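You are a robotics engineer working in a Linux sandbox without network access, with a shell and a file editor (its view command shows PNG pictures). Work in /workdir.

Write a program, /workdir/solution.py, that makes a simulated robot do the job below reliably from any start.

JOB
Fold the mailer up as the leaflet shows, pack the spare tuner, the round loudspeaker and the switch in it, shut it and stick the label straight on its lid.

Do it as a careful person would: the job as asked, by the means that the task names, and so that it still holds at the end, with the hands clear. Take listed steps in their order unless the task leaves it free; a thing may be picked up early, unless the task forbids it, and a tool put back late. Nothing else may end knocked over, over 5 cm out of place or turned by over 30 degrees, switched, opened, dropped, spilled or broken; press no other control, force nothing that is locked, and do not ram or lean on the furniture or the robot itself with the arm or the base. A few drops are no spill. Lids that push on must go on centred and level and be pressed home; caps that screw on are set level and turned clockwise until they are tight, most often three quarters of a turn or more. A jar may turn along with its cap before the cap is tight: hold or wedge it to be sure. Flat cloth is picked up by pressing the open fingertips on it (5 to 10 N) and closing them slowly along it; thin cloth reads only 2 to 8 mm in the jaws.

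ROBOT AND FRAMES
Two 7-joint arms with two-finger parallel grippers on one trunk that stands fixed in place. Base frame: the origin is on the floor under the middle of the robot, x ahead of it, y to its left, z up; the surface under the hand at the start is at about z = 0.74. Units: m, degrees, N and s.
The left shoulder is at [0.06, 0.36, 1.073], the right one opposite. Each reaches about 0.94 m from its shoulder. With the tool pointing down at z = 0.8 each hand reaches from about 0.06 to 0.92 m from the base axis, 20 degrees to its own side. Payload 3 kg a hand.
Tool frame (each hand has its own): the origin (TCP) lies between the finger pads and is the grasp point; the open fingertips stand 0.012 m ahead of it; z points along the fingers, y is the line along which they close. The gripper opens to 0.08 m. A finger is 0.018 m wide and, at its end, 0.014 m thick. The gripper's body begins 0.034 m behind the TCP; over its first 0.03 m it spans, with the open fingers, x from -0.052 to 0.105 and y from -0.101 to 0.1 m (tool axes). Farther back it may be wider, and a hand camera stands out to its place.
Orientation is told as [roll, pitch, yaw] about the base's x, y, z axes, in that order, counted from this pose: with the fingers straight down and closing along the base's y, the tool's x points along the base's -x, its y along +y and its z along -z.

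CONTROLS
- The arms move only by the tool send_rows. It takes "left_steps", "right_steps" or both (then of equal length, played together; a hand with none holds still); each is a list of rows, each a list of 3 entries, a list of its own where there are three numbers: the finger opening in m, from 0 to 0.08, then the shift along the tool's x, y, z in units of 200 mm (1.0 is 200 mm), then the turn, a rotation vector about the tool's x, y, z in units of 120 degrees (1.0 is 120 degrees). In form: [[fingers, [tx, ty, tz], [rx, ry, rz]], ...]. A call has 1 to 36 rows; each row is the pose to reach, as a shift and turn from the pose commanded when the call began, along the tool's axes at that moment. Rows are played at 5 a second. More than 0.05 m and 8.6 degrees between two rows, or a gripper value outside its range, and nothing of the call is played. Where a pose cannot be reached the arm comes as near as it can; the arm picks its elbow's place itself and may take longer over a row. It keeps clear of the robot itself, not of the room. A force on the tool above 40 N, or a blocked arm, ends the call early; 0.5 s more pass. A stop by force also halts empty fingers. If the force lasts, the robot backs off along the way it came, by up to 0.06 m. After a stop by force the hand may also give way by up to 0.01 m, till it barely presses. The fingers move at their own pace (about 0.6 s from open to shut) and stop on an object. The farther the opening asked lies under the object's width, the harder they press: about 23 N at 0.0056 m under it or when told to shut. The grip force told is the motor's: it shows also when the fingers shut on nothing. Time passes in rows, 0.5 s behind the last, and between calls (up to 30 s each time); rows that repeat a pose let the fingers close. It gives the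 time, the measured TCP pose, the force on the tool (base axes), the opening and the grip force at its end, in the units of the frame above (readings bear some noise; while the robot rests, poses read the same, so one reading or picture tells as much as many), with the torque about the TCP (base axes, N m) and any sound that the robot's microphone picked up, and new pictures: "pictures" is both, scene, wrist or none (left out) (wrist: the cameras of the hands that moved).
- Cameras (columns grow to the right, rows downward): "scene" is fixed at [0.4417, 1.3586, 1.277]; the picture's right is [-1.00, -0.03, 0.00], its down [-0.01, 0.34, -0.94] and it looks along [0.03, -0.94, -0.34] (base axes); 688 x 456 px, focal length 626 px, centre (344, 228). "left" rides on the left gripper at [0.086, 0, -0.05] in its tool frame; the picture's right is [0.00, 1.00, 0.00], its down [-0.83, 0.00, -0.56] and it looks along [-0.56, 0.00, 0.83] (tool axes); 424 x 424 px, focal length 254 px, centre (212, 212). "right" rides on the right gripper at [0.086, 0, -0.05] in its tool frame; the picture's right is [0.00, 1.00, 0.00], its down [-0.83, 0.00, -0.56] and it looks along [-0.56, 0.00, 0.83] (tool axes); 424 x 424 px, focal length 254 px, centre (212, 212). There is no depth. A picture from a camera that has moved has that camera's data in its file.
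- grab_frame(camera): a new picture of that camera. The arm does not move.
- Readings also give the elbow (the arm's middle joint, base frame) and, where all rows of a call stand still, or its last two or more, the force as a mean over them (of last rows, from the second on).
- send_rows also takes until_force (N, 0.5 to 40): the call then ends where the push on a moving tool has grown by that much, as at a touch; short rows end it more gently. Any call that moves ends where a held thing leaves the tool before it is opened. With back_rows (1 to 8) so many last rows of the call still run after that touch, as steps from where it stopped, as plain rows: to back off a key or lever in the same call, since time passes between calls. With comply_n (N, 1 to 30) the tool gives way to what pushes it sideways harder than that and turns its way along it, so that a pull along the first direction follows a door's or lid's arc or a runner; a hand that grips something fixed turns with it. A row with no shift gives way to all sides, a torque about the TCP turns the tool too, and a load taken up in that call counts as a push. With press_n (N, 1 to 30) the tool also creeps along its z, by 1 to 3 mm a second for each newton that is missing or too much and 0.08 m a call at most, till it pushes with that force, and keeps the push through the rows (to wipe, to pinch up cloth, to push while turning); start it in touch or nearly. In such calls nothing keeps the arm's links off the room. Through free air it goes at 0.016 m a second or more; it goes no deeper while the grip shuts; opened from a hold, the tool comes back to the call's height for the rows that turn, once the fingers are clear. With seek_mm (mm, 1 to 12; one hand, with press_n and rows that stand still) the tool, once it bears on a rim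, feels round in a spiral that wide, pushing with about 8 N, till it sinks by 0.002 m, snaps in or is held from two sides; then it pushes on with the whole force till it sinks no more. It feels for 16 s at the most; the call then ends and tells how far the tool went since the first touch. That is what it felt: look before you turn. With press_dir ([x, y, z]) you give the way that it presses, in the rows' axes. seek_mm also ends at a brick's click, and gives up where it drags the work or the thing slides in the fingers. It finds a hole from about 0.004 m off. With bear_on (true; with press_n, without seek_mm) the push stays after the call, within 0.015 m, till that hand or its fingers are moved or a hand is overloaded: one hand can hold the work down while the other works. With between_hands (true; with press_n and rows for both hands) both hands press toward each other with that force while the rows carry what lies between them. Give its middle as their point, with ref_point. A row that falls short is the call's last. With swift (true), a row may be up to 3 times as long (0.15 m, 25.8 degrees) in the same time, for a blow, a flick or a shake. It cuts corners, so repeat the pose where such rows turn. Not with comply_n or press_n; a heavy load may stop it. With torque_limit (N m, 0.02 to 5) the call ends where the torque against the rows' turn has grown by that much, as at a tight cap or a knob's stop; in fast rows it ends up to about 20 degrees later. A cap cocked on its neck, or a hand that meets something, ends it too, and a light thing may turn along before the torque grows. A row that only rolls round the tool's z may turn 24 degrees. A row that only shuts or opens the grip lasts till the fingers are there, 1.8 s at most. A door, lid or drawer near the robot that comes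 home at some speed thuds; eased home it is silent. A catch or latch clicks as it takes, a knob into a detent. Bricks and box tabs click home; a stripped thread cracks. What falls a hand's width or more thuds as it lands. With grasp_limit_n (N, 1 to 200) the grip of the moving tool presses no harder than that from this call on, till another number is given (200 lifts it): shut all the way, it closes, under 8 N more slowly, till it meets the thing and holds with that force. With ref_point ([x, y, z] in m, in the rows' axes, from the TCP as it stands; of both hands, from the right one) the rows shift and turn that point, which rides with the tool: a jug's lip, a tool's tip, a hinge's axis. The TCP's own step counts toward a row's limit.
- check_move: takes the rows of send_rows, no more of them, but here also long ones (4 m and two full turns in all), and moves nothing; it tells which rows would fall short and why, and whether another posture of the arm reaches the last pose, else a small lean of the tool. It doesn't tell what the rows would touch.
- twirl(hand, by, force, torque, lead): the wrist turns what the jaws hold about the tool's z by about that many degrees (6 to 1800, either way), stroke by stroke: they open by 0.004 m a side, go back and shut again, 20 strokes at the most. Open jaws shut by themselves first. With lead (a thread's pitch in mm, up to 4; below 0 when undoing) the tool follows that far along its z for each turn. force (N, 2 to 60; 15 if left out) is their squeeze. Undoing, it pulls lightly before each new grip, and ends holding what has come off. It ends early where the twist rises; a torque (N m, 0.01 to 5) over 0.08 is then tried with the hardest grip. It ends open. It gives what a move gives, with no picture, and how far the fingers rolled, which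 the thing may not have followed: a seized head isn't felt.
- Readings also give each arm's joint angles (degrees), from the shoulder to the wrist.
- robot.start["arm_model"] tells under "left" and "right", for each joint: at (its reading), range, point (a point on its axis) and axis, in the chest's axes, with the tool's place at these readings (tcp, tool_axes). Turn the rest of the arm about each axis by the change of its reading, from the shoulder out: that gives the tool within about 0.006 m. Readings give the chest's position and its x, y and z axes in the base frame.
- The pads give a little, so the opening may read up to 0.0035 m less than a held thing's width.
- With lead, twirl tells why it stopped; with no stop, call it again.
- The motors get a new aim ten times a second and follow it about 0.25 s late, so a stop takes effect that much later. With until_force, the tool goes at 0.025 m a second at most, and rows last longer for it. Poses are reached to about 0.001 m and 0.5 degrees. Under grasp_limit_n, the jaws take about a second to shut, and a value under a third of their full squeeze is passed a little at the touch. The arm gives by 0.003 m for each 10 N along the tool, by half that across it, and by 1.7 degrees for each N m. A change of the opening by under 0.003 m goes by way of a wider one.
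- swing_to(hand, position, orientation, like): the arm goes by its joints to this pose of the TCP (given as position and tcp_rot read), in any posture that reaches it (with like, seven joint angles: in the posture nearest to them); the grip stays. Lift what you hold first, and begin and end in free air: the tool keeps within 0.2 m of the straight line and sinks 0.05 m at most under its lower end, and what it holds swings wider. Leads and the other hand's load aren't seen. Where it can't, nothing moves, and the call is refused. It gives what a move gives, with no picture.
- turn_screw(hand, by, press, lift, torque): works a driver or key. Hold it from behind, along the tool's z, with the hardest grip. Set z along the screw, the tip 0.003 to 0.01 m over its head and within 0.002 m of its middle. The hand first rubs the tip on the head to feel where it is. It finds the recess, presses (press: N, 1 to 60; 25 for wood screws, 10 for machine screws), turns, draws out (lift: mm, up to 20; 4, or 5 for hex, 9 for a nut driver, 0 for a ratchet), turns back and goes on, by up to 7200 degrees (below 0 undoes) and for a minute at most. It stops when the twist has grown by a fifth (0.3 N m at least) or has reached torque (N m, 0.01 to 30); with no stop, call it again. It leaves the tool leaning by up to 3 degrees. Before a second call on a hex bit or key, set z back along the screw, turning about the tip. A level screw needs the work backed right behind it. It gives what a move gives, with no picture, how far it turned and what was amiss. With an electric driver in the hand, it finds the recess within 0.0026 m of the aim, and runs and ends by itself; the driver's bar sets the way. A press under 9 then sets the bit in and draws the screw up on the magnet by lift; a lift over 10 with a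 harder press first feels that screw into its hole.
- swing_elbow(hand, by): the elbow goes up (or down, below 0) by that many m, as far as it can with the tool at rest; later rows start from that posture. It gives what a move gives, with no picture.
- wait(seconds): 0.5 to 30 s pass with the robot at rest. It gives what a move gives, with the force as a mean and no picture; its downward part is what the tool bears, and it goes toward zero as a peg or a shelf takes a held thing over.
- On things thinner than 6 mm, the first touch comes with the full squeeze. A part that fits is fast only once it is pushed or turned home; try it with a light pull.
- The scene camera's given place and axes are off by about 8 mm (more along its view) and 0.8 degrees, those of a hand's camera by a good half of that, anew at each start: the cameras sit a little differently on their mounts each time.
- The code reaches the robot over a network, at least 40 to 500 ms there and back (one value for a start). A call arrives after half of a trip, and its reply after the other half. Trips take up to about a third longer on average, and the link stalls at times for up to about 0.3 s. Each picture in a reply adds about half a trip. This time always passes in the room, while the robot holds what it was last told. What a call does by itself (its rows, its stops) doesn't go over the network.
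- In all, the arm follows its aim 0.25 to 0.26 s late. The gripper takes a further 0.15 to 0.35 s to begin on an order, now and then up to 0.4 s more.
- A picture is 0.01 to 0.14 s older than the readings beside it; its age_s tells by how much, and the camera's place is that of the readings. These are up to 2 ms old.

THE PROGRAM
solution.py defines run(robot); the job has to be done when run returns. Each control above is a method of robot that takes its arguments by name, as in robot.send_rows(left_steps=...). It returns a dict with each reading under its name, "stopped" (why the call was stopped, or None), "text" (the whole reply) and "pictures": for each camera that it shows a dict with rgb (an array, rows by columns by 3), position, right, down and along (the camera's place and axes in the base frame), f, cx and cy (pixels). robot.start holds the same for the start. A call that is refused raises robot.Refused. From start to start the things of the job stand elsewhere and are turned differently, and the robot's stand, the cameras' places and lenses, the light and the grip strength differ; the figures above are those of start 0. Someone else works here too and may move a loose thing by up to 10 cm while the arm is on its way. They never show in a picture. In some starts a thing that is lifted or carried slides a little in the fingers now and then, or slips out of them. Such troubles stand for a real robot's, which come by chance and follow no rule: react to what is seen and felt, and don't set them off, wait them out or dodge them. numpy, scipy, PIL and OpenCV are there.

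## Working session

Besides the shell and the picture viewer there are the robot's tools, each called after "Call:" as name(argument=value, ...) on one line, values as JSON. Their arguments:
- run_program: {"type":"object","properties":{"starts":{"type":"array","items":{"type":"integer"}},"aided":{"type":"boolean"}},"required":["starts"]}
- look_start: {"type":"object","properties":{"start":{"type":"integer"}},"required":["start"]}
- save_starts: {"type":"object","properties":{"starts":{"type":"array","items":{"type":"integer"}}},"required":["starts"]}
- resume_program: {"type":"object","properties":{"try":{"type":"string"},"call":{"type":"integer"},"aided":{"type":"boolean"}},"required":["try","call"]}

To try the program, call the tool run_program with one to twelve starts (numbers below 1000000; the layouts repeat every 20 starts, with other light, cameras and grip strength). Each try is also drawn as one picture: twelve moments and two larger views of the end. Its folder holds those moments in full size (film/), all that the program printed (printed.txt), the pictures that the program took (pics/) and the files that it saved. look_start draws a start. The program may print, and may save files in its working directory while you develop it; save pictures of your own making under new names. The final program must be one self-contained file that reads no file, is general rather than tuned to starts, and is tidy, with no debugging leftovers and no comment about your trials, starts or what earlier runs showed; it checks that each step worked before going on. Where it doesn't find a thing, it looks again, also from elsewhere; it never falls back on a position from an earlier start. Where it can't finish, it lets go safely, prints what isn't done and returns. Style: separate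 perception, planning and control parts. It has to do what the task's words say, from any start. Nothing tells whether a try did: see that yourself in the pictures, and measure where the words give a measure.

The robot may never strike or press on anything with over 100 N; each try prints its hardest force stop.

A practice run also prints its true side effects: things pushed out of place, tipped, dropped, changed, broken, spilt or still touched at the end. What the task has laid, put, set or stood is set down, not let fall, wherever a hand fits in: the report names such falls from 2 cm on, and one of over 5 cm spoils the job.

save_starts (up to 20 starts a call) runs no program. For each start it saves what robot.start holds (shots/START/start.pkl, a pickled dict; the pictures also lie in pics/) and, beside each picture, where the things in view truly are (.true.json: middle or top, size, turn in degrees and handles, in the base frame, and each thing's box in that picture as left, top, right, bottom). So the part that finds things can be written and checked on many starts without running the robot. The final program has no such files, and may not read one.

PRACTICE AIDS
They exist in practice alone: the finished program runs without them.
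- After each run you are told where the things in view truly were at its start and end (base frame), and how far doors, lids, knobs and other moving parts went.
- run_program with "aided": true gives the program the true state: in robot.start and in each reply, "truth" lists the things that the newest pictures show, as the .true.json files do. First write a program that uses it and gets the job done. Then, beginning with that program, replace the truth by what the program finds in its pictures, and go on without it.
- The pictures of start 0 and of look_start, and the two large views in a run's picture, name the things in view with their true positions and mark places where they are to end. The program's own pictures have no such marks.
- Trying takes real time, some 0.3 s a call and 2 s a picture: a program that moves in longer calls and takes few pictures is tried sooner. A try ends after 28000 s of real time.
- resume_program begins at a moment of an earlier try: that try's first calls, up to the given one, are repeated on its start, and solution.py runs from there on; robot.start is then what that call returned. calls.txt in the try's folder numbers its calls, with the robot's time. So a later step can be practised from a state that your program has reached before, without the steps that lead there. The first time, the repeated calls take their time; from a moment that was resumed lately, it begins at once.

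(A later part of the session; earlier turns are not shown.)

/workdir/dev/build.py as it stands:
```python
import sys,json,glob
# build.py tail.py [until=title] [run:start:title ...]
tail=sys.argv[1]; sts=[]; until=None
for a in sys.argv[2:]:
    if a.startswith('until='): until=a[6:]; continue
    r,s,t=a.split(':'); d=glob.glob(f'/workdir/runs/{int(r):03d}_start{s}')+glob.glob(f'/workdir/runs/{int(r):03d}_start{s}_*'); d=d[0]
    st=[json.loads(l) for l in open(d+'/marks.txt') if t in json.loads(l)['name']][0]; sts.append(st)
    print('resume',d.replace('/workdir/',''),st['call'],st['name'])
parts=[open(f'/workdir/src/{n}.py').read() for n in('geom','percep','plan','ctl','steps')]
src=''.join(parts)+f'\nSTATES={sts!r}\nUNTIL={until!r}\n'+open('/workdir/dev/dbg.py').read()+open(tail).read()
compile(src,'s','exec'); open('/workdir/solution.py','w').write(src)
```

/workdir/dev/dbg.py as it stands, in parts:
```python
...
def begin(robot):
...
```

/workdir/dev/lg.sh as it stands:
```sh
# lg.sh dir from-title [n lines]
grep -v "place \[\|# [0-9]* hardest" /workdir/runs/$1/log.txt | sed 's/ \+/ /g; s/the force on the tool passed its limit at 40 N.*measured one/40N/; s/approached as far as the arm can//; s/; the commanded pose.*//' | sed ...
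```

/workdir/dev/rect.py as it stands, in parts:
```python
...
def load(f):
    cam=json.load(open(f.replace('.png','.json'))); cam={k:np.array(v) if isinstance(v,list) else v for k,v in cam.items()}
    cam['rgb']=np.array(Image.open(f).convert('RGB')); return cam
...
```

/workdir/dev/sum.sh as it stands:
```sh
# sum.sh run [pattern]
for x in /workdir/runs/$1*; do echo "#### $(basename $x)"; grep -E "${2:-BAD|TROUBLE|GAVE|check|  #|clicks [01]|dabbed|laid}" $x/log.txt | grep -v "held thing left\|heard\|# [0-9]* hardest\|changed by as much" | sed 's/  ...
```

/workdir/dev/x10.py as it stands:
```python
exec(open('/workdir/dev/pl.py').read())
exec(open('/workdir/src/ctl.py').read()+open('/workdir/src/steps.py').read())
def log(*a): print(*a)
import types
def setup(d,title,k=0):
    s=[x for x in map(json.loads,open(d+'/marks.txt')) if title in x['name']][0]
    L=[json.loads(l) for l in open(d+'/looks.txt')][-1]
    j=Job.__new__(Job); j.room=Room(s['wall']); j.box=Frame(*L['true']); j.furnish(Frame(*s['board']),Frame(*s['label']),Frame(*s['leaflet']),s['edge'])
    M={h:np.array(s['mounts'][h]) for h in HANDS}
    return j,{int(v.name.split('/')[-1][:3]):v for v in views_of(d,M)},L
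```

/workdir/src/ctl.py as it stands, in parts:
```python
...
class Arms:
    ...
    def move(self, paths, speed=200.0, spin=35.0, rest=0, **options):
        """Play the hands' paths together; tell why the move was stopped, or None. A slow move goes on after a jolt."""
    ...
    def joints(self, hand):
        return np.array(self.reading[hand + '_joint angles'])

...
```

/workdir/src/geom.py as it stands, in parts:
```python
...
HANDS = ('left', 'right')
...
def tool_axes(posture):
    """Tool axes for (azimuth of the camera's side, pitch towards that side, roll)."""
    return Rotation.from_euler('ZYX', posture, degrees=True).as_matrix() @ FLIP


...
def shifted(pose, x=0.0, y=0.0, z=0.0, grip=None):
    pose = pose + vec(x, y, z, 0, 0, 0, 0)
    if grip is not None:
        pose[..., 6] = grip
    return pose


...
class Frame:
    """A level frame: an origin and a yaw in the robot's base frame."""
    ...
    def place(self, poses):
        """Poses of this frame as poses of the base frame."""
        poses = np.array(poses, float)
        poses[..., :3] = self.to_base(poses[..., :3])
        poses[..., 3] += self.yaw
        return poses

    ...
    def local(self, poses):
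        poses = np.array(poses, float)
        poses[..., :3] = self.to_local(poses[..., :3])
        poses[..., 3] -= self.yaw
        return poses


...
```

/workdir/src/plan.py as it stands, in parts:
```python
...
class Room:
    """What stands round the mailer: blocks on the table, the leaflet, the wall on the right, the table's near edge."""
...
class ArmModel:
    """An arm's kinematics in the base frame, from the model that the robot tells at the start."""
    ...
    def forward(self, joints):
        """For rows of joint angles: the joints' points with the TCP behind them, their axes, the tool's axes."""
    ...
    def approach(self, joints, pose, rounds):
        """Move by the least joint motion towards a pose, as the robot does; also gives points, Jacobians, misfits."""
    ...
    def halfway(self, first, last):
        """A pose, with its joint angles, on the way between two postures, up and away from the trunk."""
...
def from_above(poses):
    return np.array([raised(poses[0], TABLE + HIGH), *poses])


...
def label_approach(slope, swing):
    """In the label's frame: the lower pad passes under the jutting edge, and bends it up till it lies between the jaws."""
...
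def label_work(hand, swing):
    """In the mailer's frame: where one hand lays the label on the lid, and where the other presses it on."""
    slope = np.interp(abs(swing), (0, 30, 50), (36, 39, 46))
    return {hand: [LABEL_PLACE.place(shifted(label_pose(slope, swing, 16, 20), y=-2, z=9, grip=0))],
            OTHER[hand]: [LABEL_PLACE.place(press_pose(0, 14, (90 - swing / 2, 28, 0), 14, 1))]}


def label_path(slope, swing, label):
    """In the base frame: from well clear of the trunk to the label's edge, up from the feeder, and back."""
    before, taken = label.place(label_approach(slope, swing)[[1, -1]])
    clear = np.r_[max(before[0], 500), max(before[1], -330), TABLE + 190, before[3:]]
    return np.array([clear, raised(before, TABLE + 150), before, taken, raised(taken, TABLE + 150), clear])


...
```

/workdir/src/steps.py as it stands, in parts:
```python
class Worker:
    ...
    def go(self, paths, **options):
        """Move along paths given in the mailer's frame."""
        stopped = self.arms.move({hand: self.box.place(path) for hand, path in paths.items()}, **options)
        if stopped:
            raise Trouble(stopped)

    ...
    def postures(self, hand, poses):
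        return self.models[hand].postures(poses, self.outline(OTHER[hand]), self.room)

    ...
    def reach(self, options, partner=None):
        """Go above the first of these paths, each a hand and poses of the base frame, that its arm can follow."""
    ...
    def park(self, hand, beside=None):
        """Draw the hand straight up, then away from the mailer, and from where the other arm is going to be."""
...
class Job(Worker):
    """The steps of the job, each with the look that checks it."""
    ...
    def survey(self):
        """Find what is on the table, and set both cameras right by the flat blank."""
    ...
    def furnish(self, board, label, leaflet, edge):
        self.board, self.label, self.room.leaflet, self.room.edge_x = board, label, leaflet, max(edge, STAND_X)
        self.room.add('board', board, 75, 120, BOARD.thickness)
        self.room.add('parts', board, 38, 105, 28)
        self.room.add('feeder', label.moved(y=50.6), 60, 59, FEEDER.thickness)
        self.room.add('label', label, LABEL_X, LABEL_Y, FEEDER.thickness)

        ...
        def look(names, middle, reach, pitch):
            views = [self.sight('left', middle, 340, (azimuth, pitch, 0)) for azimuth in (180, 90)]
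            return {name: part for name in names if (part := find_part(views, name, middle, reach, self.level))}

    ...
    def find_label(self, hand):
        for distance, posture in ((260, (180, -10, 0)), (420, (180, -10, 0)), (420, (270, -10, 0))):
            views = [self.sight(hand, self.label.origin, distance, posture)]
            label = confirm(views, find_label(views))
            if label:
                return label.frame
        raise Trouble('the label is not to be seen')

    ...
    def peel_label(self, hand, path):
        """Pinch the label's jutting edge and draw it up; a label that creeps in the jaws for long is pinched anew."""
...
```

Call:
run_program(starts=[30,21,33,26], aided=true)

```text
start 30: the program ran to its end; ended at 1630 s after 779 calls; force stops 0; side effects: none; picture: runs/084_start30/film.png
truly, at the start (base frame, m): mailer middle [0.482, -0.186, 0.741], turned -10.0 degrees; spare tuner middle [0.616, 0.338, 0.753], turned 98.0 degrees; mailer inside top [0.482, -0.182, 0.743], turned -10.0 degrees; round loudspeaker middle [0.631, 0.26, 0.757], turned 8.0 degrees; switch middle [0.643, 0.181, 0.755], turned 8.0 degrees; label middle [0.456, -0.449, 0.815], turned -76.0 degrees; label feeder middle [0.504, -0.437, 0.777], turned -76.0 degrees; mailer right front ear middle [0.578, -0.285, 0.741], turned to -0.0 degrees (shut 90.0, open 0.0); mailer front wall middle [0.467, -0.266, 0.741], turned to 0.0 degrees (shut 90.0, open 0.0); mailer right wall top middle [0.631, -0.214, 0.741], turned to 0.0 degrees (shut 90.0, open 0.0); mailer right outer wall middle [0.601, -0.208, 0.741], turned to -0.0 degrees (shut 90.0, open 0.0); mailer right inner wall middle [0.661, -0.219, 0.741], turned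 to 0.0 degrees (shut 90.0, open 0.0); order board middle [0.631, 0.26, 0.743], turned 8.0 degrees; mailer right back ear middle [0.607, -0.128, 0.741], turned to 0.0 degrees (shut 90.0, open 0.0); mailer left front ear middle [0.356, -0.244, 0.741], turned to -0.0 degrees (shut 90.0, open 0.0); mailer tuck flap middle [0.525, 0.046, 0.741], turned to -0.0 degrees (shut 90.0, open 0.0)
truly, at the end (base frame, m): mailer middle [0.516, -0.048, 0.741], turned -89.0 degrees; label middle [0.518, -0.062, 0.796], turned -90.0 degrees; mailer lid middle [0.517, -0.048, 0.794], turned to 92.7 degrees (shut 90.0, open 0.0); mailer right wall top middle [0.518, -0.138, 0.797], turned to 89.9 degrees (shut 90.0, open 0.0); mailer left wall top middle [0.513, 0.042, 0.796], turned to 91.9 degrees (shut 90.0, open 0.0); mailer back wall middle [0.569, -0.047, 0.769], turned to 89.8 degrees (shut 90.0, open 0.0); mailer tuck flap middle [0.466, -0.049, 0.768], turned to 86.6 degrees (shut 90.0, open 0.0); mailer front wall middle [0.462, -0.05, 0.769], turned to 88.9 degrees (shut 90.0, open 0.0); mailer right inner wall middle [0.518, -0.135, 0.77], turned to 89.3 degrees (shut 90.0, open 0.0); mailer right outer wall middle [0.518, -0.142, 0.769], turned to 89.5 degrees (shut 90.0, open 0.0); mailer right front ear middle [0.487, -0.139, 0.768], turned to 89.4 degrees (shut 90.0, open 0.0); mailer left inner wall middle [0.514, 0.038, 0.769], turned to 87.4 degrees (shut 90.0, open 0.0); mailer left outer wall middle [0.513, 0.045, 0.769], turned to 89.5 degrees (shut 90.0, open 0.0); mailer left front ear middle [0.483, 0.041, 0.768], turned to 89.4 degrees (shut 90.0, open 0.0); mailer leaflet middle [0.835, -0.1, 0.873], turned -92.0 degrees; order board middle [0.631, 0.26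, 0.743], turned 8.0 degrees
truly, parts that move: mailer right front ear turns from 90 (shut) to 0 (open) degrees: -0 at the start, -0.9 to 162 on the way, 89.4 at the end; mailer front wall turns from 90 (shut) to 0 (open) degrees: 0 at the start, 0 to 141.5 on the way, 88.9 at the end; mailer right wall top turns from 90 (shut) to 0 (open) degrees: 0 at the start, 0 to 94.1 on the way, 89.9 at the end; mailer right outer wall turns from 90 (shut) to 0 (open) degrees: -0 at the start, -0 to 90.5 on the way, 89.5 at the end; mailer right inner wall turns from 90 (shut) to 0 (open) degrees: 0 at the start, 0 to 112.4 on the way, 89.3 at the end; mailer right back ear turns from 90 (shut) to 0 (open) degrees: 0 at the start, -1.2 to 160.2 on the way, 89.5 at the end; mailer left front ear turns from 90 (shut) to 0 (open) degrees: -0 at the start, -10.8 to 160.6 on the way, 89.4 at the end; mailer tuck flap turns from 90 (shut) to 0 (open) degrees: -0 at the start, -0.8 to 107.8 on the way, 86.6 at the end

start 21: the program ran to its end; ended at 1665 s after 773 calls; force stops 0; side effects: none; picture: runs/084_start21/film.png
truly, at the start (base frame, m): mailer middle [0.544, -0.058, 0.741], turned 39.0 degrees; spare tuner middle [0.649, 0.411, 0.753], turned 26.0 degrees; mailer inside top [0.542, -0.055, 0.743], turned 39.0 degrees; round loudspeaker middle [0.578, 0.372, 0.757], turned -64.0 degrees; switch middle [0.507, 0.336, 0.755], turned -64.0 degrees; label middle [0.497, -0.402, 0.815], turned -76.0 degrees; order board middle [0.578, 0.372, 0.743], turned -64.0 degrees; mailer right lid wing middle [0.523, 0.131, 0.741], turned to 0.0 degrees (shut 90.0, open 0.0); mailer leaflet middle [0.833, -0.058, 0.873], turned -95.0 degrees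; mailer right back ear middle [0.583, 0.075, 0.741], turned to 0.0 degrees (shut 90.0, open 0.0); mailer front wall middle [0.595, -0.121, 0.741], turned to 0.0 degrees (shut 90.0, open 0.0); mailer tuck flap middle [0.396, 0.126, 0.741], turned to -0.0 degrees (shut 90.0, open 0.0); mailer right front ear middle [0.682, -0.049, 0.741], turned to -0.0 degrees (shut 90.0, open 0.0); mailer right inner wall middle [0.686, 0.056, 0.741], turned to 0.0 degrees (shut 90.0, open 0.0); mailer lid middle [0.444, 0.067, 0.741], turned to -0.0 degrees (shut 90.0, open 0.0); mailer right wall top middle [0.663, 0.037, 0.741], turned to 0.0 degrees (shut 90.0, open 0.0)
truly, at the end (base frame, m): label middle [0.575, 0.103, 0.796], turned -99.0 degrees; mailer lid middle [0.578, 0.116, 0.794], turned to 93.4 degrees (shut 90.0, open 0.0); mailer right wall top middle [0.562, 0.027, 0.796], turned to 91.1 degrees (shut 90.0, open 0.0); mailer left wall top middle [0.59, 0.206, 0.796], turned to 90.6 degrees (shut 90.0, open 0.0); mailer back wall middle [0.629, 0.108, 0.769], turned to 89.1 degrees (shut 90.0, open 0.0); mailer tuck flap middle [0.527, 0.124, 0.768], turned to 85.8 degrees (shut 90.0, open 0.0); mailer front wall middle [0.522, 0.125, 0.769], turned to 88.8 degrees (shut 90.0, open 0.0); mailer right inner wall middle [0.562, 0.031, 0.769], turned to 88.2 degrees (shut 90.0, open 0.0); mailer right outer wall middle [0.561, 0.024, 0.769], turned to 89.5 degrees (shut 90.0, open 0.0); mailer left inner wall middle [0.589, 0.202, 0.769], turned to 88.7 degrees (shut 90.0, open 0.0); mailer left outer wall middle [0.59, 0.209, 0.769], turned to 89.5 degrees (shut 90.0, open 0.0); mailer left front ear middle [0.559, 0.21, 0.768], turned to 89.4 degrees (shut 90.0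, open 0.0); label feeder middle [0.543, -0.39, 0.777], turned -77.0 degrees; mailer leaflet middle [0.833, -0.058, 0.873], turned -95.0 degrees; order board middle [0.578, 0.372, 0.743], turned -64.0 degrees
truly, parts that move: mailer right lid wing turns from 90 (shut) to 0 (open) degrees: 0 at the start, 0 to 160.8 on the way, 93.9 at the end; mailer right back ear turns from 90 (shut) to 0 (open) degrees: 0 at the start, -1.2 to 160.1 on the way, 89.5 at the end; mailer front wall turns from 90 (shut) to 0 (open) degrees: 0 at the start, 0 to 142.1 on the way, 88.8 at the end; mailer tuck flap turns from 90 (shut) to 0 (open) degrees: -0 at the start, -0 to 110.3 on the way, 85.8 at the end; mailer right front ear turns from 90 (shut) to 0 (open) degrees: -0 at the start, -1 to 162.3 on the way, 89.4 at the end; mailer right inner wall turns from 90 (shut) to 0 (open) degrees: 0 at the start, 0 to 116.5 on the way, 88.2 at the end; mailer lid turns from 90 (shut) to 0 (open) degrees: -0 at the start, -1.2 to 93.5 on the way, 93.4 at the end; mailer right wall top turns from 90 (shut) to 0 (open) degrees: 0 at the start, 0 to 94.1 on the way, 91.1 at the end

start 33: the program ran to its end; ended at 1638 s after 724 calls; force stops 0; side effects: pc label is still touched; picture: runs/084_start33/film.png
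truly, at the start (base frame, m): mailer middle [0.425, -0.06, 0.741], turned -32.0 degrees; spare tuner middle [0.539, 0.335, 0.753], turned 172.0 degrees; mailer inside top [0.427, -0.057, 0.743], turned -32.0 degrees; round loudspeaker middle [0.619, 0.328, 0.757], turned 82.0 degrees; switch middle [0.698, 0.318, 0.755], turned 82.0 degrees; label middle [0.48, -0.377, 0.815], turned -61.0 degrees; order board middle [0.619, 0.328, 0.743], turned 82.0 degrees; mailer tuck flap middle [0.549, 0.141, 0.741], turned to -0.0 degrees (shut 90.0, open 0.0); mailer left lid wing middle [0.423, 0.13, 0.741], turned to 0.0 degrees (shut 90.0, open 0.0); mailer lid middle [0.509, 0.076, 0.741], turned to -0.0 degrees (shut 90.0, open 0.0); mailer right outer wall middle [0.528, -0.124, 0.741], turned to -0.0 degrees (shut 90.0, open 0.0); mailer right wall top middle [0.554, -0.14, 0.741], turned to 0.0 degrees (shut 90.0, open 0.0); mailer right front ear middle [0.48, -0.188, 0.741], turned to -0.0 degrees (shut 90.0, open 0.0); mailer right inner wall middle [0.58, -0.156, 0.741], turned to 0.0 degrees (shut 90.0, open 0.0); mailer right back ear middle [0.563, -0.052, 0.741], turned to 0.0 degrees (shut 90.0, open 0.0); mailer front wall middle [0.383, -0.129, 0.741], turned to 0.0 degrees (shut 90.0, open 0.0)
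truly, at the end (base frame, m): mailer middle [0.573, 0.121, 0.741], turned -79.0 degrees; spare tuner middle [0.552, 0.165, 0.75], turned 101.0 degrees; round loudspeaker middle [0.584, 0.114, 0.754], turned 85.0 degrees; switch middle [0.566, 0.067, 0.752], turned 11.0 degrees; label middle [0.551, -0.082, 1.211], turned 129.0 degrees; order board middle [0.619, 0.328, 0.743], turned 82.0 degrees; mailer left wall top middle [0.557, 0.21, 0.796], turned to 90.8 degrees (shut 90.0, open 0.0); mailer left outer wall middle [0.556, 0.213, 0.769], turned to 89.5 degrees (shut 90.0, open 0.0); mailer left inner wall middle [0.558, 0.206, 0.769], turned to 88.5 degrees (shut 90.0, open 0.0); mailer left lid wing middle [0.559, 0.2, 0.774], turned to 95.4 degrees (shut 90.0, open 0.0); mailer lid middle [0.574, 0.121, 0.794], turned to 91.2 degrees (shut 90.0, open 0.0)
truly, parts that move: mailer tuck flap turns from 90 (shut) to 0 (open) degrees: -0 at the start, -0.4 to 112.2 on the way, 88.3 at the end; mailer left lid wing turns from 90 (shut) to 0 (open) degrees: 0 at the start, 0 to 161.4 on the way, 95.4 at the end; mailer lid turns from 90 (shut) to 0 (open) degrees: -0 at the start, -1.1 to 91.3 on the way, 91.2 at the end; mailer right outer wall turns from 90 (shut) to 0 (open) degrees: -0 at the start, -0 to 90.6 on the way, 89.5 at the end; mailer right wall top turns from 90 (shut) to 0 (open) degrees: 0 at the start, 0 to 94 on the way, 91.6 at the end; mailer right front ear turns from 90 (shut) to 0 (open) degrees: -0 at the start, -6.7 to 160 on the way, 89.5 at the end; mailer right inner wall turns from 90 (shut) to 0 (open) degrees: 0 at the start, 0 to 117.9 on the way, 87.7 at the end; mailer right back ear turns from 90 (shut) to 0 (open) degrees: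 0 at the start, -1.1 to 159.3 on the way, 89.5 at the end

start 26: the program ran to its end; ended at 2193 s after 898 calls; force stops 3, the hardest at 40 N; side effects: none; picture: runs/084_start26/film.png
truly, at the start (base frame, m): mailer middle [0.381, -0.037, 0.741], turned -117.0 degrees; spare tuner middle [0.29, 0.206, 0.753], turned -135.0 degrees; mailer inside top [0.384, -0.039, 0.743], turned -117.0 degrees; round loudspeaker middle [0.344, 0.266, 0.757], turned 135.0 degrees; switch middle [0.4, 0.323, 0.755], turned 135.0 degrees; label middle [0.424, -0.388, 0.815], turned -81.0 degrees; mailer tuck flap middle [0.591, -0.145, 0.741], turned to -0.0 degrees (shut 90.0, open 0.0); mailer right lid wing middle [0.478, -0.201, 0.741], turned to 0.0 degrees (shut 90.0, open 0.0); mailer lid middle [0.523, -0.11, 0.741], turned to -0.0 degrees (shut 90.0, open 0.0); mailer leaflet middle [0.733, -0.048, 0.873], turned -79.0 degrees; label feeder middle [0.474, -0.38, 0.777], turned -81.0 degrees; mailer right back ear middle [0.4, -0.174, 0.741], turned to 0.0 degrees (shut 90.0, open 0.0); mailer back wall middle [0.453, -0.074, 0.741], turned to -0.0 degrees (shut 90.0, open 0.0); mailer left lid wing middle [0.571, -0.02, 0.741], turned to 0.0 degrees (shut 90.0, open 0.0); mailer left back ear middle [0.503, 0.028, 0.741], turned to 0.0 degrees (shut 90.0, open 0.0); mailer left inner wall middle [0.464, 0.125, 0.741], turned to 0.0 degrees (shut 90.0, open 0.0)
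truly, at the end (base frame, m): label middle [0.479, -0.004, 0.796], turned -87.0 degrees; mailer lid middle [0.484, 0.011, 0.794], turned to 91.6 degrees (shut 90.0, open 0.0); mailer right wall top middle [0.485, -0.079, 0.796], turned to 91.1 degrees (shut 90.0, open 0.0); mailer left wall top middle [0.481, 0.102, 0.796], turned to 92.3 degrees (shut 90.0, open 0.0); mailer back wall middle [0.536, 0.012, 0.769], turned to 90.9 degrees (shut 90.0, open 0.0); mailer right lid wing middle [0.485, -0.07, 0.774], turned to 92.9 degrees (shut 90.0, open 0.0); mailer front wall middle [0.429, 0.01, 0.769], turned to 88.9 degrees (shut 90.0, open 0.0); mailer tuck flap middle [0.432, 0.01, 0.768], turned to 87.8 degrees (shut 90.0, open 0.0); mailer right inner wall middle [0.485, -0.075, 0.769], turned to 88.2 degrees (shut 90.0, open 0.0); mailer right outer wall middle [0.485, -0.082, 0.769], turned to 89.5 degrees (shut 90.0, open 0.0); mailer right front ear middle [0.454, -0.079, 0.768], turned to 89.5 degrees (shut 90.0, open 0.0); mailer left inner wall middle [0.481, 0.098, 0.769], turned to 86.9 degrees (shut 90.0, open 0.0); mailer left outer wall middle [0.481, 0.105, 0.769], turned to 89.5 degrees (shut 90.0, open 0.0); label feeder middle [0.469, -0.38, 0.777], turned -81.0 degrees; mailer leaflet middle [0.736, -0.047, 0.873], turned -79.0 degrees; order board middle [0.344, 0.266, 0.743], turned 135.0 degrees
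truly, parts that move: mailer tuck flap turns from 90 (shut) to 0 (open) degrees: -0 at the start, -0 to 111 on the way, 87.8 at the end; mailer right lid wing turns from 90 (shut) to 0 (open) degrees: 0 at the start, 0 to 93.1 on the way, 92.9 at the end; mailer lid turns from 90 (shut) to 0 (open) degrees: -0 at the start, -4.3 to 91.6 on the way, 91.6 at the end; mailer right back ear turns from 90 (shut) to 0 (open) degrees: 0 at the start, -1.2 to 158.7 on the way, 89.4 at the end; mailer back wall turns from 90 (shut) to 0 (open) degrees: -0 at the start, -0.1 to 91.4 on the way, 90.9 at the end; mailer left lid wing turns from 90 (shut) to 0 (open) degrees: 0 at the start, 0 to 163.1 on the way, 95.6 at the end; mailer left back ear turns from 90 (shut) to 0 (open) degrees: 0 at the start, -3.8 to 159.7 on the way, 89.4 at the end; mailer left inner wall turns from 90 (shut) to 0 (open) degrees: 0 at the start, 0 to 106.7 on the way, 86.9 at the end
pack the second part: the right hand does not hold the loudspeaker
```

```bash
cd /workdir; N=24 W=100 sh dev/sum.sh 084 "BAD|TROUBLE|GAVE|check|FORCED|covered|spots|touch|drawn|rub|lies|label at"
```

```text
#### 084_start21
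 lies switch [ 47.7 -15.1 3. ] 91
 covered 0 1049
 lies loudspeaker [6.9 9.6 3. ] 14
 covered 1049 2034
 FORCED
 lies tuner [-50.4 -13. 3. ] -90
 covered 2034 4690
 spots [-70. 61.] -45.555 []
[612] rub l:[-0.6 -30. 66.7] F[-2.5 -2.6 9. ] g40.4 | d(-0.2,0.5,0.1) z-0 bw=91 fw=89 liw=89 llw=96 
 label at [-0.9 1. 0. ] -0.2
 label at [-0.8 1. 0. ] -0.2
 label at [0.2 3.7 0. ] -0.2
#### 084_start26
 check left left hand would fall short: row 21, 22, 23, 24, 25, 26, 27, 28, 29, 30, 31, 32, 33 (row 
 lies switch [ 49.3 -21.6 3. ] -90
 covered 0 991
TROUBLE the right hand does not hold the loudspeaker [ -6.5 -11.3 -1.4 104.9 -0.3 86.6 0. ] [ 24.1 6
 covered 991 997
 lies loudspeaker [10.3 7.9 3. ] -171
 covered 997 2041
 FORCED
 lies tuner [-54.5 -13.3 3. ] -91
 covered 2041 4776
 spots [-71. 59.] -46.0 []
[681] rub l:[-0.4 -30.6 66.8] F[-1.9 -2.8 9.6] g40.2 | d(0.4,-0.1,0.5) z-0 bw=91 fw=89 liw=87 llw=96
 label at [ 1. -4.8 0. ] 1.8
 label at [ 1. -4.8 0. ] 1.9
 label at [ 2.9 -2.5 0. ] 1.8
#### 084_start30
 lies loudspeaker [6.7 9.7 3. ] 98
 covered 0 1076
 FORCED
 lies tuner [-51.9 -11.3 3. ] -91
 covered 1076 3752
 lies switch [ 51. -17. 3.] 90
 covered 3752 4713
 spots [-69. 65.] -44.349999999999994 []
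 BAD SWING 590 mailer [4. 0. 0.] left [ 10.3 -31.7 0.3 152.1 0. 59.4 0.2] [ -0.7 -1.4 32. 113.3 -9. 
[625] rub l:[2.7 -30.7 66.8] F[1.1 -2.2 6.3] g40.1 | d(0.9,-0.8,-0.0) z-0 bw=91 fw=89 liw=87 llw=94 
 label at [0.6 0.4 0. ] -0.8
 label at [0.6 0.5 0. ] -0.8
 label at [0.4 2.8 0. ] -0.7
#### 084_start33
 FORCED
 lies tuner [-52.7 -11.6 3. ] -91
 covered 0 2754
 lies loudspeaker [7.8 9.3 3. ] 165
 covered 2754 3725
 lies switch [ 50.4 -17.1 3. ] 90
 covered 3725 4611
 spots [-68. 64.] -44.0 []
[611] rub l:[0.5 -30. 66.8] F[-2.3 -2.7 8.9] g40.1 | d(-0.3,-0.3,-0.0) z-0 bw=91 fw=89 liw=88 llw=95
TROUBLE the label does not stay on the lid [-13.7 -18.5 0.6 141.1 0.3 57.3 -0.3] [ 109.8 -31. -58. 1
GAVE UP the mailer is not to be made out
```

```bash
cd /workdir; W=170 sh dev/lg.sh 084_start33 'stick the label' 120 | grep -v "split" | sed 's/bw=.*//' | awk '/pull/{n++; if(n%5)next} {print}' | head -70
```

```text
== stick the label on call 620 clock 1452.8
 label grips [(5.3, 'right', 44, -0.1), (5.6, 'right', 56, -50), (5.6, 'right', 37, -30), (5.8, 'right', 46, -50), (5.8, 'right', 34, -0.1)]
[629] 1480.3 laid [ -0. -28.9 22.6] F[-0. -0.2 0.1] g0.2 label [ 456.9 -183.2 19.5] 18 tilt 0 [0.815, 0.816]
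 posture right [ 70. -33. -62. 141. 146. -15. -89.] strain 2.6 [0.2 0.5 0. 0.4 0. 0. 0. 0. 1.2 0.2]
[646] 1519.2 gripped [ -0.2 -24.2 13.4] F[-0. 0.5 1. ] g0.4 label [-0.7 0.1 8. ] -0 tilt 0 [0.815, 0.831]
[657] 1545.6 pull [ -0.3 -24.4 13.7] F[ 0.5 2.5 -0.3] g0.4
[667] 1574.3 pull [ -0.1 -25.7 15. ] F[-0.2 -1.9 -3.6] g0.4
[677] 1596.8 pull [ -0.3 -26.6 18.4] F[-0.1 -0.2 0.2] g0.4
[684] 1606.3 up [ -0.7 -27. 71.7] F[ 0.3 -0.6 0.2] g0.4 label [-0.5 -5.7 49. ] -0 tilt 49 [0.838, 0.889]
 refused right it found no way there; nothing moved
 refused right it found no way there; nothing moved
 refused right it found no way there; nothing moved
 refused right it found no way there; nothing moved
 refused right it found no way there; nothing moved
 refused right it found no way there; nothing moved
 refused right it found no way there; nothing moved
 refused right it found no way there; nothing moved
 # 701 right hand out of reach, : row 1 (row 1: joint 6, 7 at its end (1 is at the shoulder); short by 0.019 m and 5.0 degrees)
 refused right it found no way there; nothing moved
 refused right it found no way there; nothing moved
 refused right it found no way there; nothing moved
 # 706 right hand out of reach, : row 2 (row 2: joint 6, 7 at its end (1 is at the shoulder); short by 0.038 m and 4.0 degrees)
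 refused right it found no way there; nothing moved
 refused right it found no way there; nothing moved
 refused right it found no way there; nothing moved
 # 711 right hand out of reach, : row 1 (row 1: joint 6, 7 at its end (1 is at the shoulder); short by 0.014 m and 1.0 degrees)
TROUBLE the label does not stay on the lid [-13.7 -18.5 0.6 141.1 0.3 57.3 -0.3] [ 109.8 -31. -58. 131. 95.3 -32.9 -209.7]
 refused right it found no way there; nothing moved
 refused right it found no way there; nothing moved
 refused right it found no way there; nothing moved
 # 715 right hand out of reach, : row 1 (row 1: joint 6, 7 at its end (1 is at the shoulder); short by 0.014 m and 1.0 degrees)
 refused right it found no way there; nothing moved
 refused right it found no way there; nothing moved
 refused right it found no way there; nothing moved
 refused right it found no way there; nothing moved
 # 720 right hand out of reach, : row 1 (row 1: joint 6, 7 at its end (1 is at the shoulder); short by 0.014 m and 1.0 degrees)
 refused right it found no way there; nothing moved
 refused right it found no way there; nothing moved
 refused right it found no way there; nothing moved
 # 724 right hand out of reach, : row 1 (row 1: joint 6, 7 at its end (1 is at the shoulder); short by 0.012 m and 1.0 degrees)
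GAVE UP the mailer is not to be made out
```

```bash
cd /workdir; W=200 sh dev/lg.sh 084_start33 'stick the label' 120 | grep -v "pull " | sed 's/bw=.*//; s/it found no way there; nothing moved//' | head -44 | tr '\n' ';'; echo; sed -n 620,702p runs/084_start33/calls.txt | grep -v " wait" | awk '{printf "%s %s %s; ", $1,$2,$4}'; ls runs/084_start33/film
```

```text
== stick the label on call 620 clock 1452.8; label grips [(5.3, 'right', 44, -0.1), (5.6, 'right', 56, -50), (5.6, 'right', 37, -30), (5.8, 'right', 46, -50), (5.8, 'right', 34, -0.1)];[629] 1480.3 laid [ -0. -28.9 22.6] F[-0. -0.2 0.1] g0.2 label [ 456.9 -183.2 19.5] 18 tilt 0 [0.815, 0.816]; posture right [ 70. -33. -62. 141. 146. -15. -89.] strain 2.6 [0.2 0.5 0. 0.4 0. 0. 0. 0. 1.2 0.2]; split right 3;[646] 1519.2 gripped [ -0.2 -24.2 13.4] F[-0. 0.5 1. ] g0.4 label [-0.7 0.1 8. ] -0 tilt 0 [0.815, 0.831];[684] 1606.3 up [ -0.7 -27. 71.7] F[ 0.3 -0.6 0.2] g0.4 label [-0.5 -5.7 49. ] -0 tilt 49 [0.838, 0.889]; split right 3; refused right ; split right 2; refused right ; split right 1; refused right ; split right 0; refused right ; split right 0; refused right ; split right 1; refused right ; split right 0; split right 2; refused right ; split right 1; refused right ; split right 0; # 701 right hand out of reach, : row 1 (row 1: joint 6, 7 at its end (1 is at the shoulder); short by 0.019 m and 5.0 degrees); split right 3; refused right ; split right 2; refused right ; split right 1; refused right ; split right 0; # 706 right hand out of reach, : row 2 (row 2: joint 6, 7 at its end (1 is at the shoulder); short by 0.038 m and 4.0 degrees); split right 3; refused right ; split right 2; refused right ; split right 1; refused right ; split right 0; # 711 right hand out of reach, : row 1 (row 1: joint 6, 7 at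 its end (1 is at the shoulder); short by 0.014 m and 1.0 degrees);TROUBLE the label does not stay on the lid [-13.7 -18.5 0.6 141.1 0.3 57.3 -0.3] [ 109.8 -31. -58. 131. 95.3 -32.9 -209.7]; split right 3;
620 1453.1 grab_frame; 621 1457.2 swing_to; 623 1458.7 grab_frame; 624 1465.8 swing_to; 625 1467.5 send_rows; 626 1472.7 swing_to; 627 1472.9 check_move; 628 1475.5 send_rows; 629 1480.3 send_rows; 630 1480.5 grab_frame; 631 1485.3 swing_to; 632 1485.5 check_move; 633 1487.7 send_rows; 634 1489.4 send_rows; 635 1494.0 swing_to; 636 1496.1 send_rows; 637 1497.2 swing_to; 638 1501.5 swing_to; 639 1504.8 swing_to; 640 1505.1 check_move; 641 1507.2 send_rows; 642 1508.6 send_rows; 643 1513.1 send_rows; 644 1515.1 send_rows; 645 1517.3 send_rows; 646 1519.2 send_rows; 647 1519.5 grab_frame; 648 1520.6 send_rows; 650 1522.8 send_rows; 652 1528.6 send_rows; 654 1534.3 send_rows; 656 1540.8 send_rows; 658 1546.5 send_rows; 660 1552.3 send_rows; 662 1558.0 send_rows; 664 1563.8 send_rows; 666 1569.5 send_rows; 668 1575.2 send_rows; 670 1581.0 send_rows; 672 1586.7 send_rows; 674 1593.3 send_rows; 676 1595.5 send_rows; 678 1597.8 send_rows; 680 1600.0 send_rows; 682 1602.2 send_rows; 684 1606.3 send_rows; 685 1606.7 grab_frame; 686 1608.7 send_rows; 687 1609.8 swing_to; 688 1611.2 send_rows; 689 1615.0 send_rows; 690 1619.1 send_rows; 691 1621.0 swing_to; 692 1623.4 send_rows; 693 1625.0 send_rows; 694 1626.1 swing_to; 695 1628.3 send_rows; 696 1629.5 swing_to; 697 1631.6 send_rows; 698 1633.4 send_rows; 699 1635.6 send_rows; 700 1637.5 send_rows; 00_0s.png
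01_61s.png
02_97s.png
03_195s.png
04_326s.png
05_465s.png
06_707s.png
07_918s.png
08_1133s.png
09_1368s.png
10_1384s.png
11_1638s.png
```

View /workdir/runs/084_start33/film.png

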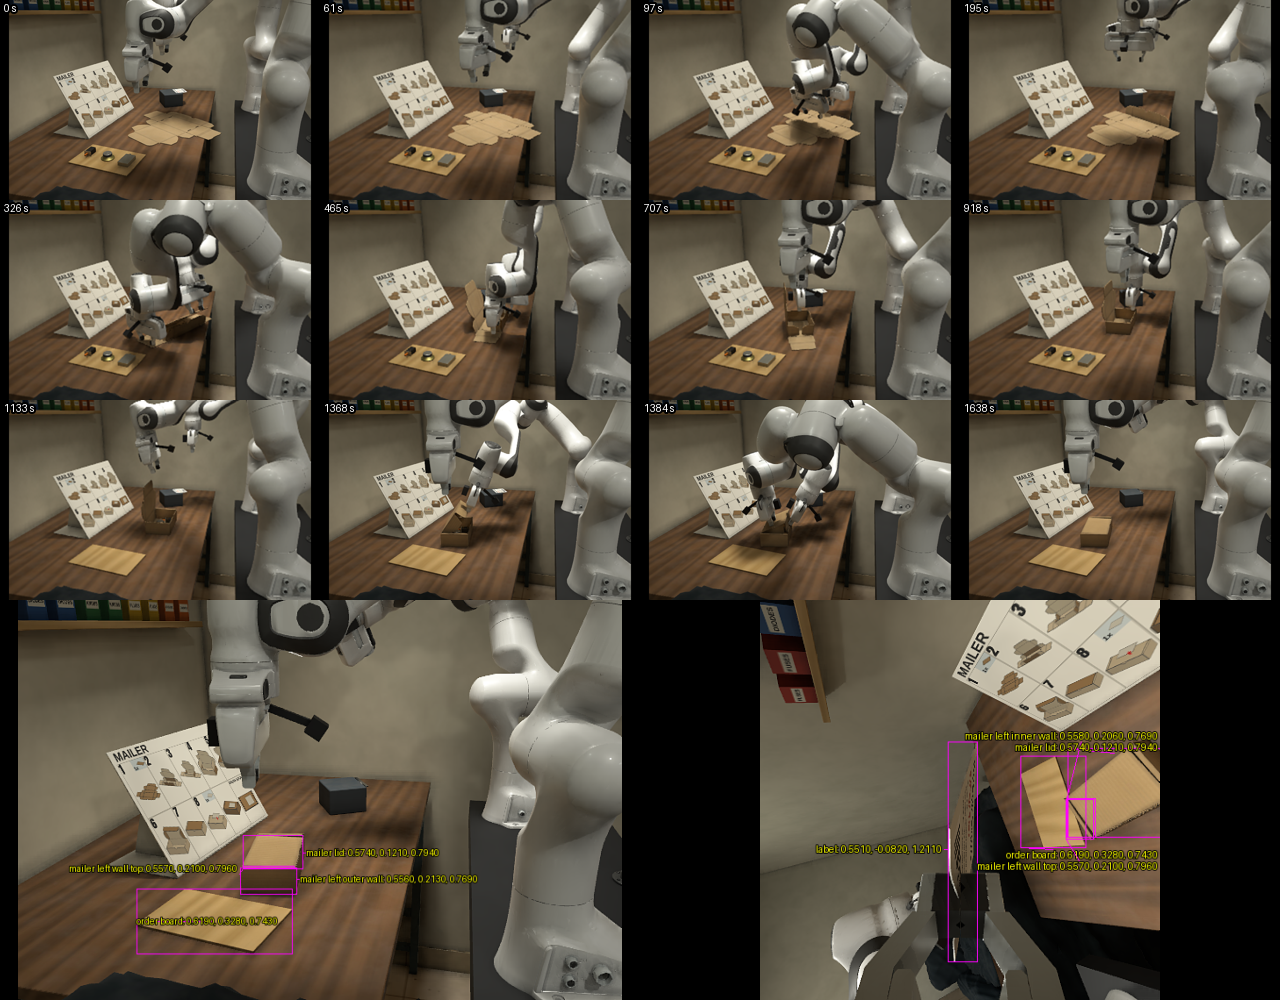

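```bash
cd /workdir; grep -c "refused" runs/07[2-9]*/log.txt runs/08*/log.txt | grep -v ":0"; cat > dev/x19.py <<'E'
exec(open('/workdir/dev/x10.py').read())
import pickle
np.set_printoptions(precision=0)
def log(*a): pass
d='/workdir/runs/084_start33'
s=[x for x in map(json.loads,open(d+'/marks.txt')) if 'stick' in x['name']][0]
j=Job.__new__(Job); j.room=Room(s['wall']); j.box=Frame(*s['box']); j.furnish(Frame(*s['board']),Frame(*s['label']),Frame(*s['leaflet']),s['edge']); j.room.blocks.pop('parts')
start=pickle.load(open('/workdir/shots/13/start.pkl','rb')); models={h:ArmModel(start,h) for h in HANDS}; M=models['right']
print(M.limits.T, j.box.origin, j.box.yaw, j.label.origin, j.label.yaw, j.room.wall_y)
path=label_path(44,-0.1,j.label); W=M.postures(from_above(path),None,j.room)
for st,t in W: print('label %.1f'%st,t[0],t[-1],t[:,5].min())
j0=M.approach(W[0][1][-1:],from_above(path)[0],8)[0][0]
pose=label_work('right',-0.1)['right'][0]; P=from_above(j.box.place([shifted(pose,y=20,z=45),pose])); L=M.postures(P,None,j.room)
for st,t in L: print('lay %.1f'%st,t[0],t[-1])
print('from',from_above(path)[0],j0,'to',P[0])
for st,t in L[:2]:
    b=t[0]
    for k in range(3):
        p,b=M.halfway(j0,b); print('  half',p,b,M.forward(b[None])[0][0,7])
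    J=np.linspace(j0,t[0],11); pts,_,tool=M.forward(J)
    for q,pt,tl in zip(J,pts,tool): print('    ',q,pt[7],(100*tl[:,2]))
E
python dev/x19.py
```

```text
runs/073_start2/log.txt:96
runs/074_start12/log.txt:5
runs/074_start16/log.txt:4
runs/074_start17/log.txt:1
runs/074_start2/log.txt:2
runs/075_start8/log.txt:1
runs/076_start1/log.txt:1
runs/076_start13/log.txt:8
runs/083_start30/log.txt:21
runs/084_start21/log.txt:1
runs/084_start33/log.txt:24
[[-164.  -99. -164.    6. -164.  -33. -209.]
 [ 164.   99.  164.  174.  164.  179.  119.]] [574. 121. 740.] -79.43116767763773 [ 480. -377.  815.] -60.80354645625085 -680.0
label 2.5 [ 70. -33. -62. 141. 146. -15. -89.] [ 80. -21. -77. 148. 137.   4. -79.] -14.67113114033069
label 3.5 [-110.   34.  119.  142.  140.  -15.  -82.] [-110.   15.  114.  150.  128.    9.  -64.] -14.999089864159455
label 3.9 [ 23. -24. -14. 159.  83.  10. -11.] [ 25.  -7. -20. 153. 121.  18. -51.] 9.806926736239987
label 4.0 [-108.   39.  121.  147.  116.  -18.  -56.] [-109.   15.  113.  150.  128.    9.  -65.] -17.897005800575464
lay 0.6 [   6.   21.   42.  114.  -97.   37. -162.] [  14.   43.   35.  112. -124.   47. -138.]
lay 0.8 [  29.   17.   16.  114.  -91.   30. -161.] [  34.   38.   14.  110. -119.   37. -131.]
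lay 0.8 [ -16.   38.   72.  115. -108.   54. -166.] [  -3.   56.   54.  114. -132.   60. -147.]
lay 1.7 [  53.   17.  -10.  114.  -86.   24. -161.] [  55.   38.  -10.  109. -115.   27. -124.]
from [ 500. -330. 1025.  119.   -0.  -46.   29.] [ 70. -33. -61. 141. 141. -15. -84.] to [ 567.  104. 1025.  101.   -0.  -54.    0.]
  half [ 534. -113. 1097.  -51.   -4.   48.    0.] [  53.  -15.  -19.  150.   35.   -5. -135.] [ 534. -113. 1097.]
  half [ 517. -221. 1173. -142.   52.   12.    0.] [ 10. -33.  13. 154.  50.   8. -55.] [ 517. -221. 1173.]
  half [ 508. -276. 1255.  142.   43.  -50.    0.] [  9. -42.   6. 152.  55.  11. -15.] [ 508. -276. 1255.]
     [ 70. -33. -61. 141. 141. -15. -84.] [ 500. -330. 1025.] [ 63.  35. -69.]
     [ 63. -28. -51. 139. 118. -10. -91.] [ 561. -342. 1090.] [ 76.  29. -58.]
     [ 57. -22. -40. 136.  94.  -5. -99.] [ 606. -310. 1159.] [ 81.  32. -48.]
     [  51.  -17.  -30.  133.   70.    1. -107.] [ 630. -242. 1204.] [ 79.  40. -47.]
     [  44.  -12.  -20.  130.   46.    6. -115.] [ 634. -158. 1212.] [ 71.  45. -54.]
     [  38.   -6.   -9.  128.   22.   11. -123.] [ 623.  -78. 1186.] [ 61.  43. -66.]
     [  31.   -1.    1.  125.   -2.   16. -131.] [ 603.  -16. 1139.] [ 54.  33. -77.]
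     [  25.    5.   11.  122.  -25.   21. -138.] [ 582.   25. 1087.] [ 53.  21. -82.]
     [  19.   10.   22.  119.  -49.   27. -146.] [ 567.   52. 1046.] [ 58.  11. -81.]
     [  12.   16.   32.  117.  -73.   32. -154.] [ 563.   76. 1023.] [ 68.   8. -73.]
     [   6.   21.   42.  114.  -97.   37. -162.] [ 567.  104. 1025.] [ 79.  15. -59.]
  half [ 534. -113. 1101.  -56.   -1.   54.    0.] [  67.  -16.  -33.  153.   26.  -15. -123.] [ 534. -113. 1101.]
  half [ 517. -221. 1175. -147.   49.   10.    0.] [  85.  -32.  -44.  131.  115.  -37. -130.] [ 517. -221. 1175.]
  half [ 508. -276. 1244.  156.   32.  -33.    0.] [  90.  -41.  -49.  115.  132.  -53. -113.] [ 508. -276. 1244.]
     [ 70. -33. -61. 141. 141. -15. -84.] [ 500. -330. 1025.] [ 63.  35. -69.]
     [ 66. -28. -53. 139. 118. -10. -91.] [ 560. -344. 1081.] [ 75.  29. -60.]
     [ 62. -23. -46. 136.  95.  -6. -99.] [ 606. -320. 1145.] [ 81.  31. -50.]
     [  58.  -18.  -38.  133.   72.   -2. -107.] [ 634. -263. 1197.] [ 80.  38. -47.]
     [  53.  -13.  -30.  130.   48.    3. -115.] [ 643. -185. 1222.] [ 75.  44. -50.]
     [  49.   -8.  -23.  128.   25.    7. -122.] [ 636. -104. 1215.] [ 68.  44. -59.]
     [  45.   -3.  -15.  125.    2.   12. -130.] [ 619.  -35. 1183.] [ 62.  38. -69.]
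     [  41.    2.   -7.  122.  -21.   16. -138.] [ 599.   16. 1138.] [ 60.  28. -75.]
     [  37.    7.    0.  119.  -45.   21. -146.] [ 582.   51. 1091.] [ 63.  18. -75.]
     [  33.   12.    8.  116.  -68.   25. -153.] [ 572.   78. 1052.] [ 71.  12. -70.]
     [  29.   17.   16.  114.  -91.   30. -161.] [ 567.  104. 1025.] [ 79.  15. -59.]
```

```bash
cd /workdir; for r in 074_start12 074_start16 074_start17 074_start2 075_start8 076_start1 076_start13 084_start21; do echo "## $r: $(grep -a "refused\|== \|split [a-z]* [012]" runs/$r/log.txt | grep -B1 -A1 refused | sed 's/it found no way there; nothing moved//; s/call.*//; s/  */ /g' | tr '\n' ';' | cut -c1-330)"; done; cat dev/dry.py
```

```text
## 074_start12: == stick the label on ; refused right ; refused right ; split right 2; refused right ; split right 1; refused right ; refused right ;== press the label down ;
## 074_start16: == stick the label on ; refused right ; refused right ; split right 2; refused right ; split right 1; refused right ;
## 074_start17: == stick the label on ; refused left ;== press the label down ;
## 074_start2: == start the front crease ; refused left ;== raise the front wall ;--;== stick the label on ; refused left ;== press the label down ;
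## 075_start8: == stick the label on ; refused right ;== press the label down ;
## 076_start1: == stick the label on ; refused right ;== press the label down ;
## 076_start13: == stick the label on ; refused right ; refused right ; split right 2; refused right ; split right 1; refused right ; refused right ; refused right ; split right 2; refused right ; split right 1; refused right ;
## 084_start21: == stick the label on ; refused right ;== press the label down ;
# kinematic dry run: python dev/dry.py start...
import sys,os,inspect,time,pickle,numpy as np
sys.path.insert(0,'/workdir/dev'); os.chdir('/workdir')
from maps import things
R=pickle.load(open('dev/rooms.pkl','rb')); SRC=open('solution.py').read(); VERB=os.environ.get('V')
def dry(s):
    G={}; exec(compile(SRC,'/workdir/solution.py','exec'),G); r=R[s]; F=G['Frame']; A=G['Arms']; J=G['Job']; W=G['Worker']; OUT=[]
    st=pickle.load(open(f'shots/{s}/start.pkl','rb')); G['TRUTH'].update({k:v for k,v in things(s).items() if not k.startswith('mailer')})
    Q={h:np.array(st[h+'_joint angles']) for h in G['HANDS']}
    class Fake: start=st
    SKIP=('go','travel','shift','press','rise','enter','hover','park','grip_wall','let_go','pair_up','<module>')
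    def who(): f=[f for f in inspect.stack(0)[2:] if f.function not in SKIP][0]; return f.function
    WORST={}
    def worst(k,v): WORST[k]=min(WORST.get(k,99),round(v))
    def move(self,paths,speed=200.,spin=35.,rest=0,**o):
        paths={h:np.atleast_2d(np.array(p,float)) for h,p in paths.items()}; rows=self.rows(paths,min(speed,100),min(spin,25)); w=who()
        for h in rows:
            q=Q[h][None]; m=job.models[h]; sub=rows[h][::max(2,len(rows[h])//30)]+rows[h][-1:]
            if 'label' not in w and w!='pack':
                c=job.room.clearance(G['hand_points'](sub)).min()
                if c<6: worst(f'{w}:{h[0]}:room',c)
            if w=='take_wall' and speed==80 and spin==20:
                c=min(job.room.clearance(F(p[:3]-G['yaw_matrix'](p[3]-job.here(h)[3])@job.here(h)[:3],p[3]-job.here(h)[3]).to_base(G['card_points'](job.angles))).min() for p in sub)
                if c<6: worst('drag',c)
            for p in sub:
                q,pts,Jc,e=m.approach(q,p,3); mg=np.minimum(q-m.limits[:,0],m.limits[:,1]-q).min()
                if mg<3: worst(f'{w}:{h[0]}:limit',mg)
                ap=G['gap_between'](m.outline(q[0]),job.models[G['OTHER'][h]].outline(Q[G['OTHER'][h]]))[0]
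                if ap<int(os.environ.get('AP',10)): worst(f'{w}:apart',ap)
                wl=pts[0,2:7,1].min()-job.room.wall_y
                if wl<115: WORST[f'{w}:wall']=min(WORST.get(f'{w}:wall',999),round(wl))
            Q[h]=q[0]; self.aim[h]=rows[h][-1].copy()
    def swing(self,h,p,q): Q[h]=q; self.aim[h]=np.r_[p[:6],self.aim[h][6]]; return True
    A.swing=swing; A.joints=lambda s,h:Q[h]; A.move=move; A.wait=A.look=lambda *a:None; A.can_follow=lambda *a:True
    A.pose=(lambda old:lambda s,h: s.aim[h].copy() if h in s.aim else old(s,h))(A.pose)
    A.force=lambda s,h: np.array([0,0,3.1]); W.force=lambda s,h:np.array([0,-17,20.]); G['lies_at']=lambda *a:True; J.label_on_lid=lambda s,h:(s.park(G['OTHER'][h]),s.sight(h,s.box.origin+(0,0,55),300,(180,-10,0)),s.box.moved(*G['LABEL_PLACE'].origin))[2]; W.press=lambda s,h,p,n=0:s.go({h:p}); W.check_grip=lambda *a:None
    W.report=J.part_seen=J.part_left=J.label_report=lambda *a,**k:None; W.picture=lambda *a:None
    G['log']=lambda *a: OUT.append(' '.join(map(str,a))) if VERB or a[0].strip() in('lifter','label grips','split','TROUBLE') else None
    def planned(self,h,q,strain):
        if strain>3: OUT.append(f'   strain {who()} {h} {strain:.1f} {self.models[h].worst}')
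    W.planned=planned
    def locate(self,hand,d=()):
        self.park(G['OTHER'][hand])
        for p in((180,5,0),(180+90*G['SIDE'][hand],5,0)): self.sight(hand,self.box.to_base((0,30,20)),400,p)
    J.locate=locate; J.find_label=lambda s,h:s.label; G['confirm']=lambda v,t:t
    def fp(self,n,h):
        t=G['true_part'](n); return G['Thing'](G['PART_SHAPES'][n],t)
    J.find_part=fp
    job=J(Fake()); job.box=F(*r['box']); job.room.wall_y=r['wall']; job.furnish(F(*r['board']),F(*r['label']),F(*r['leaflet']),r['edge'])
    print('start',s); t0=time.time()
    for stp in job.steps()[:int(os.environ.get('N',99))]:
        job.attempt(*stp)
        pl=np.r_[job.box.origin[:2],job.box.yaw].round().astype(int).tolist()
        if WORST or OUT or VERB: print(' ',stp[0],pl,WORST or '',*['\n'+o for o in OUT])
        WORST.clear(); OUT.clear()
    print('  %.0f s'%(time.time()-t0),flush=True)
for s in sys.argv[1:]: dry(int(s))
```

```bash
cd /workdir; cat > dev/t5.py <<'E'
def run(robot):
    job = begin(robot); job.survey(); job.park('left'); job.label = job.find_label('right')
    hand, slope, swing = 'right', 44, -0.1
    job.reach([(hand, label_path(slope, swing, job.label))])
    path = job.box.local(label_path(slope, swing, job.label))
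    job.go({hand: path[:2]}); job.peel_label(hand, label_approach(slope, swing)); job.go({hand: shifted(path[-2:], grip=0)}, speed=100)
    A = job.arms; A.move({hand: np.r_[520, -250, 1060, A.aim[hand][3:]]}); home = A.aim[hand].copy(); R = tool_axes(home[3:6]); M = job.models[hand]
    log('home', home, A.joints(hand)); A.look(hand)
    for d in [(0,0,60),(0,0,-60),(60,0,0),(-60,0,0),(0,60,0),(0,-60,0),(60,0,15),(-60,0,15),(0,60,15),(0,-60,15),(60,0,40),(-60,0,40),(0,60,40),(0,-60,40),(0,0,15),(60,0,-15),(0,-60,-15),(0,0,150),(0,-100,100),(-100,0,100)]:
        p = np.r_[home[:3] + R @ d, home[3:]]; j = M.approach(A.joints(hand)[None], p, 10)[0][0]
        t = A.reading['clock']; ok = A.swing(hand, p, j); log('TRY', d, ok, '%.1f' % (A.reading['clock'] - t), A.joints(hand) - j)
        if ok: A.move({hand: home})
    A.look(hand)
E
python dev/build.py dev/t5.py
```

```text
(no output)
```

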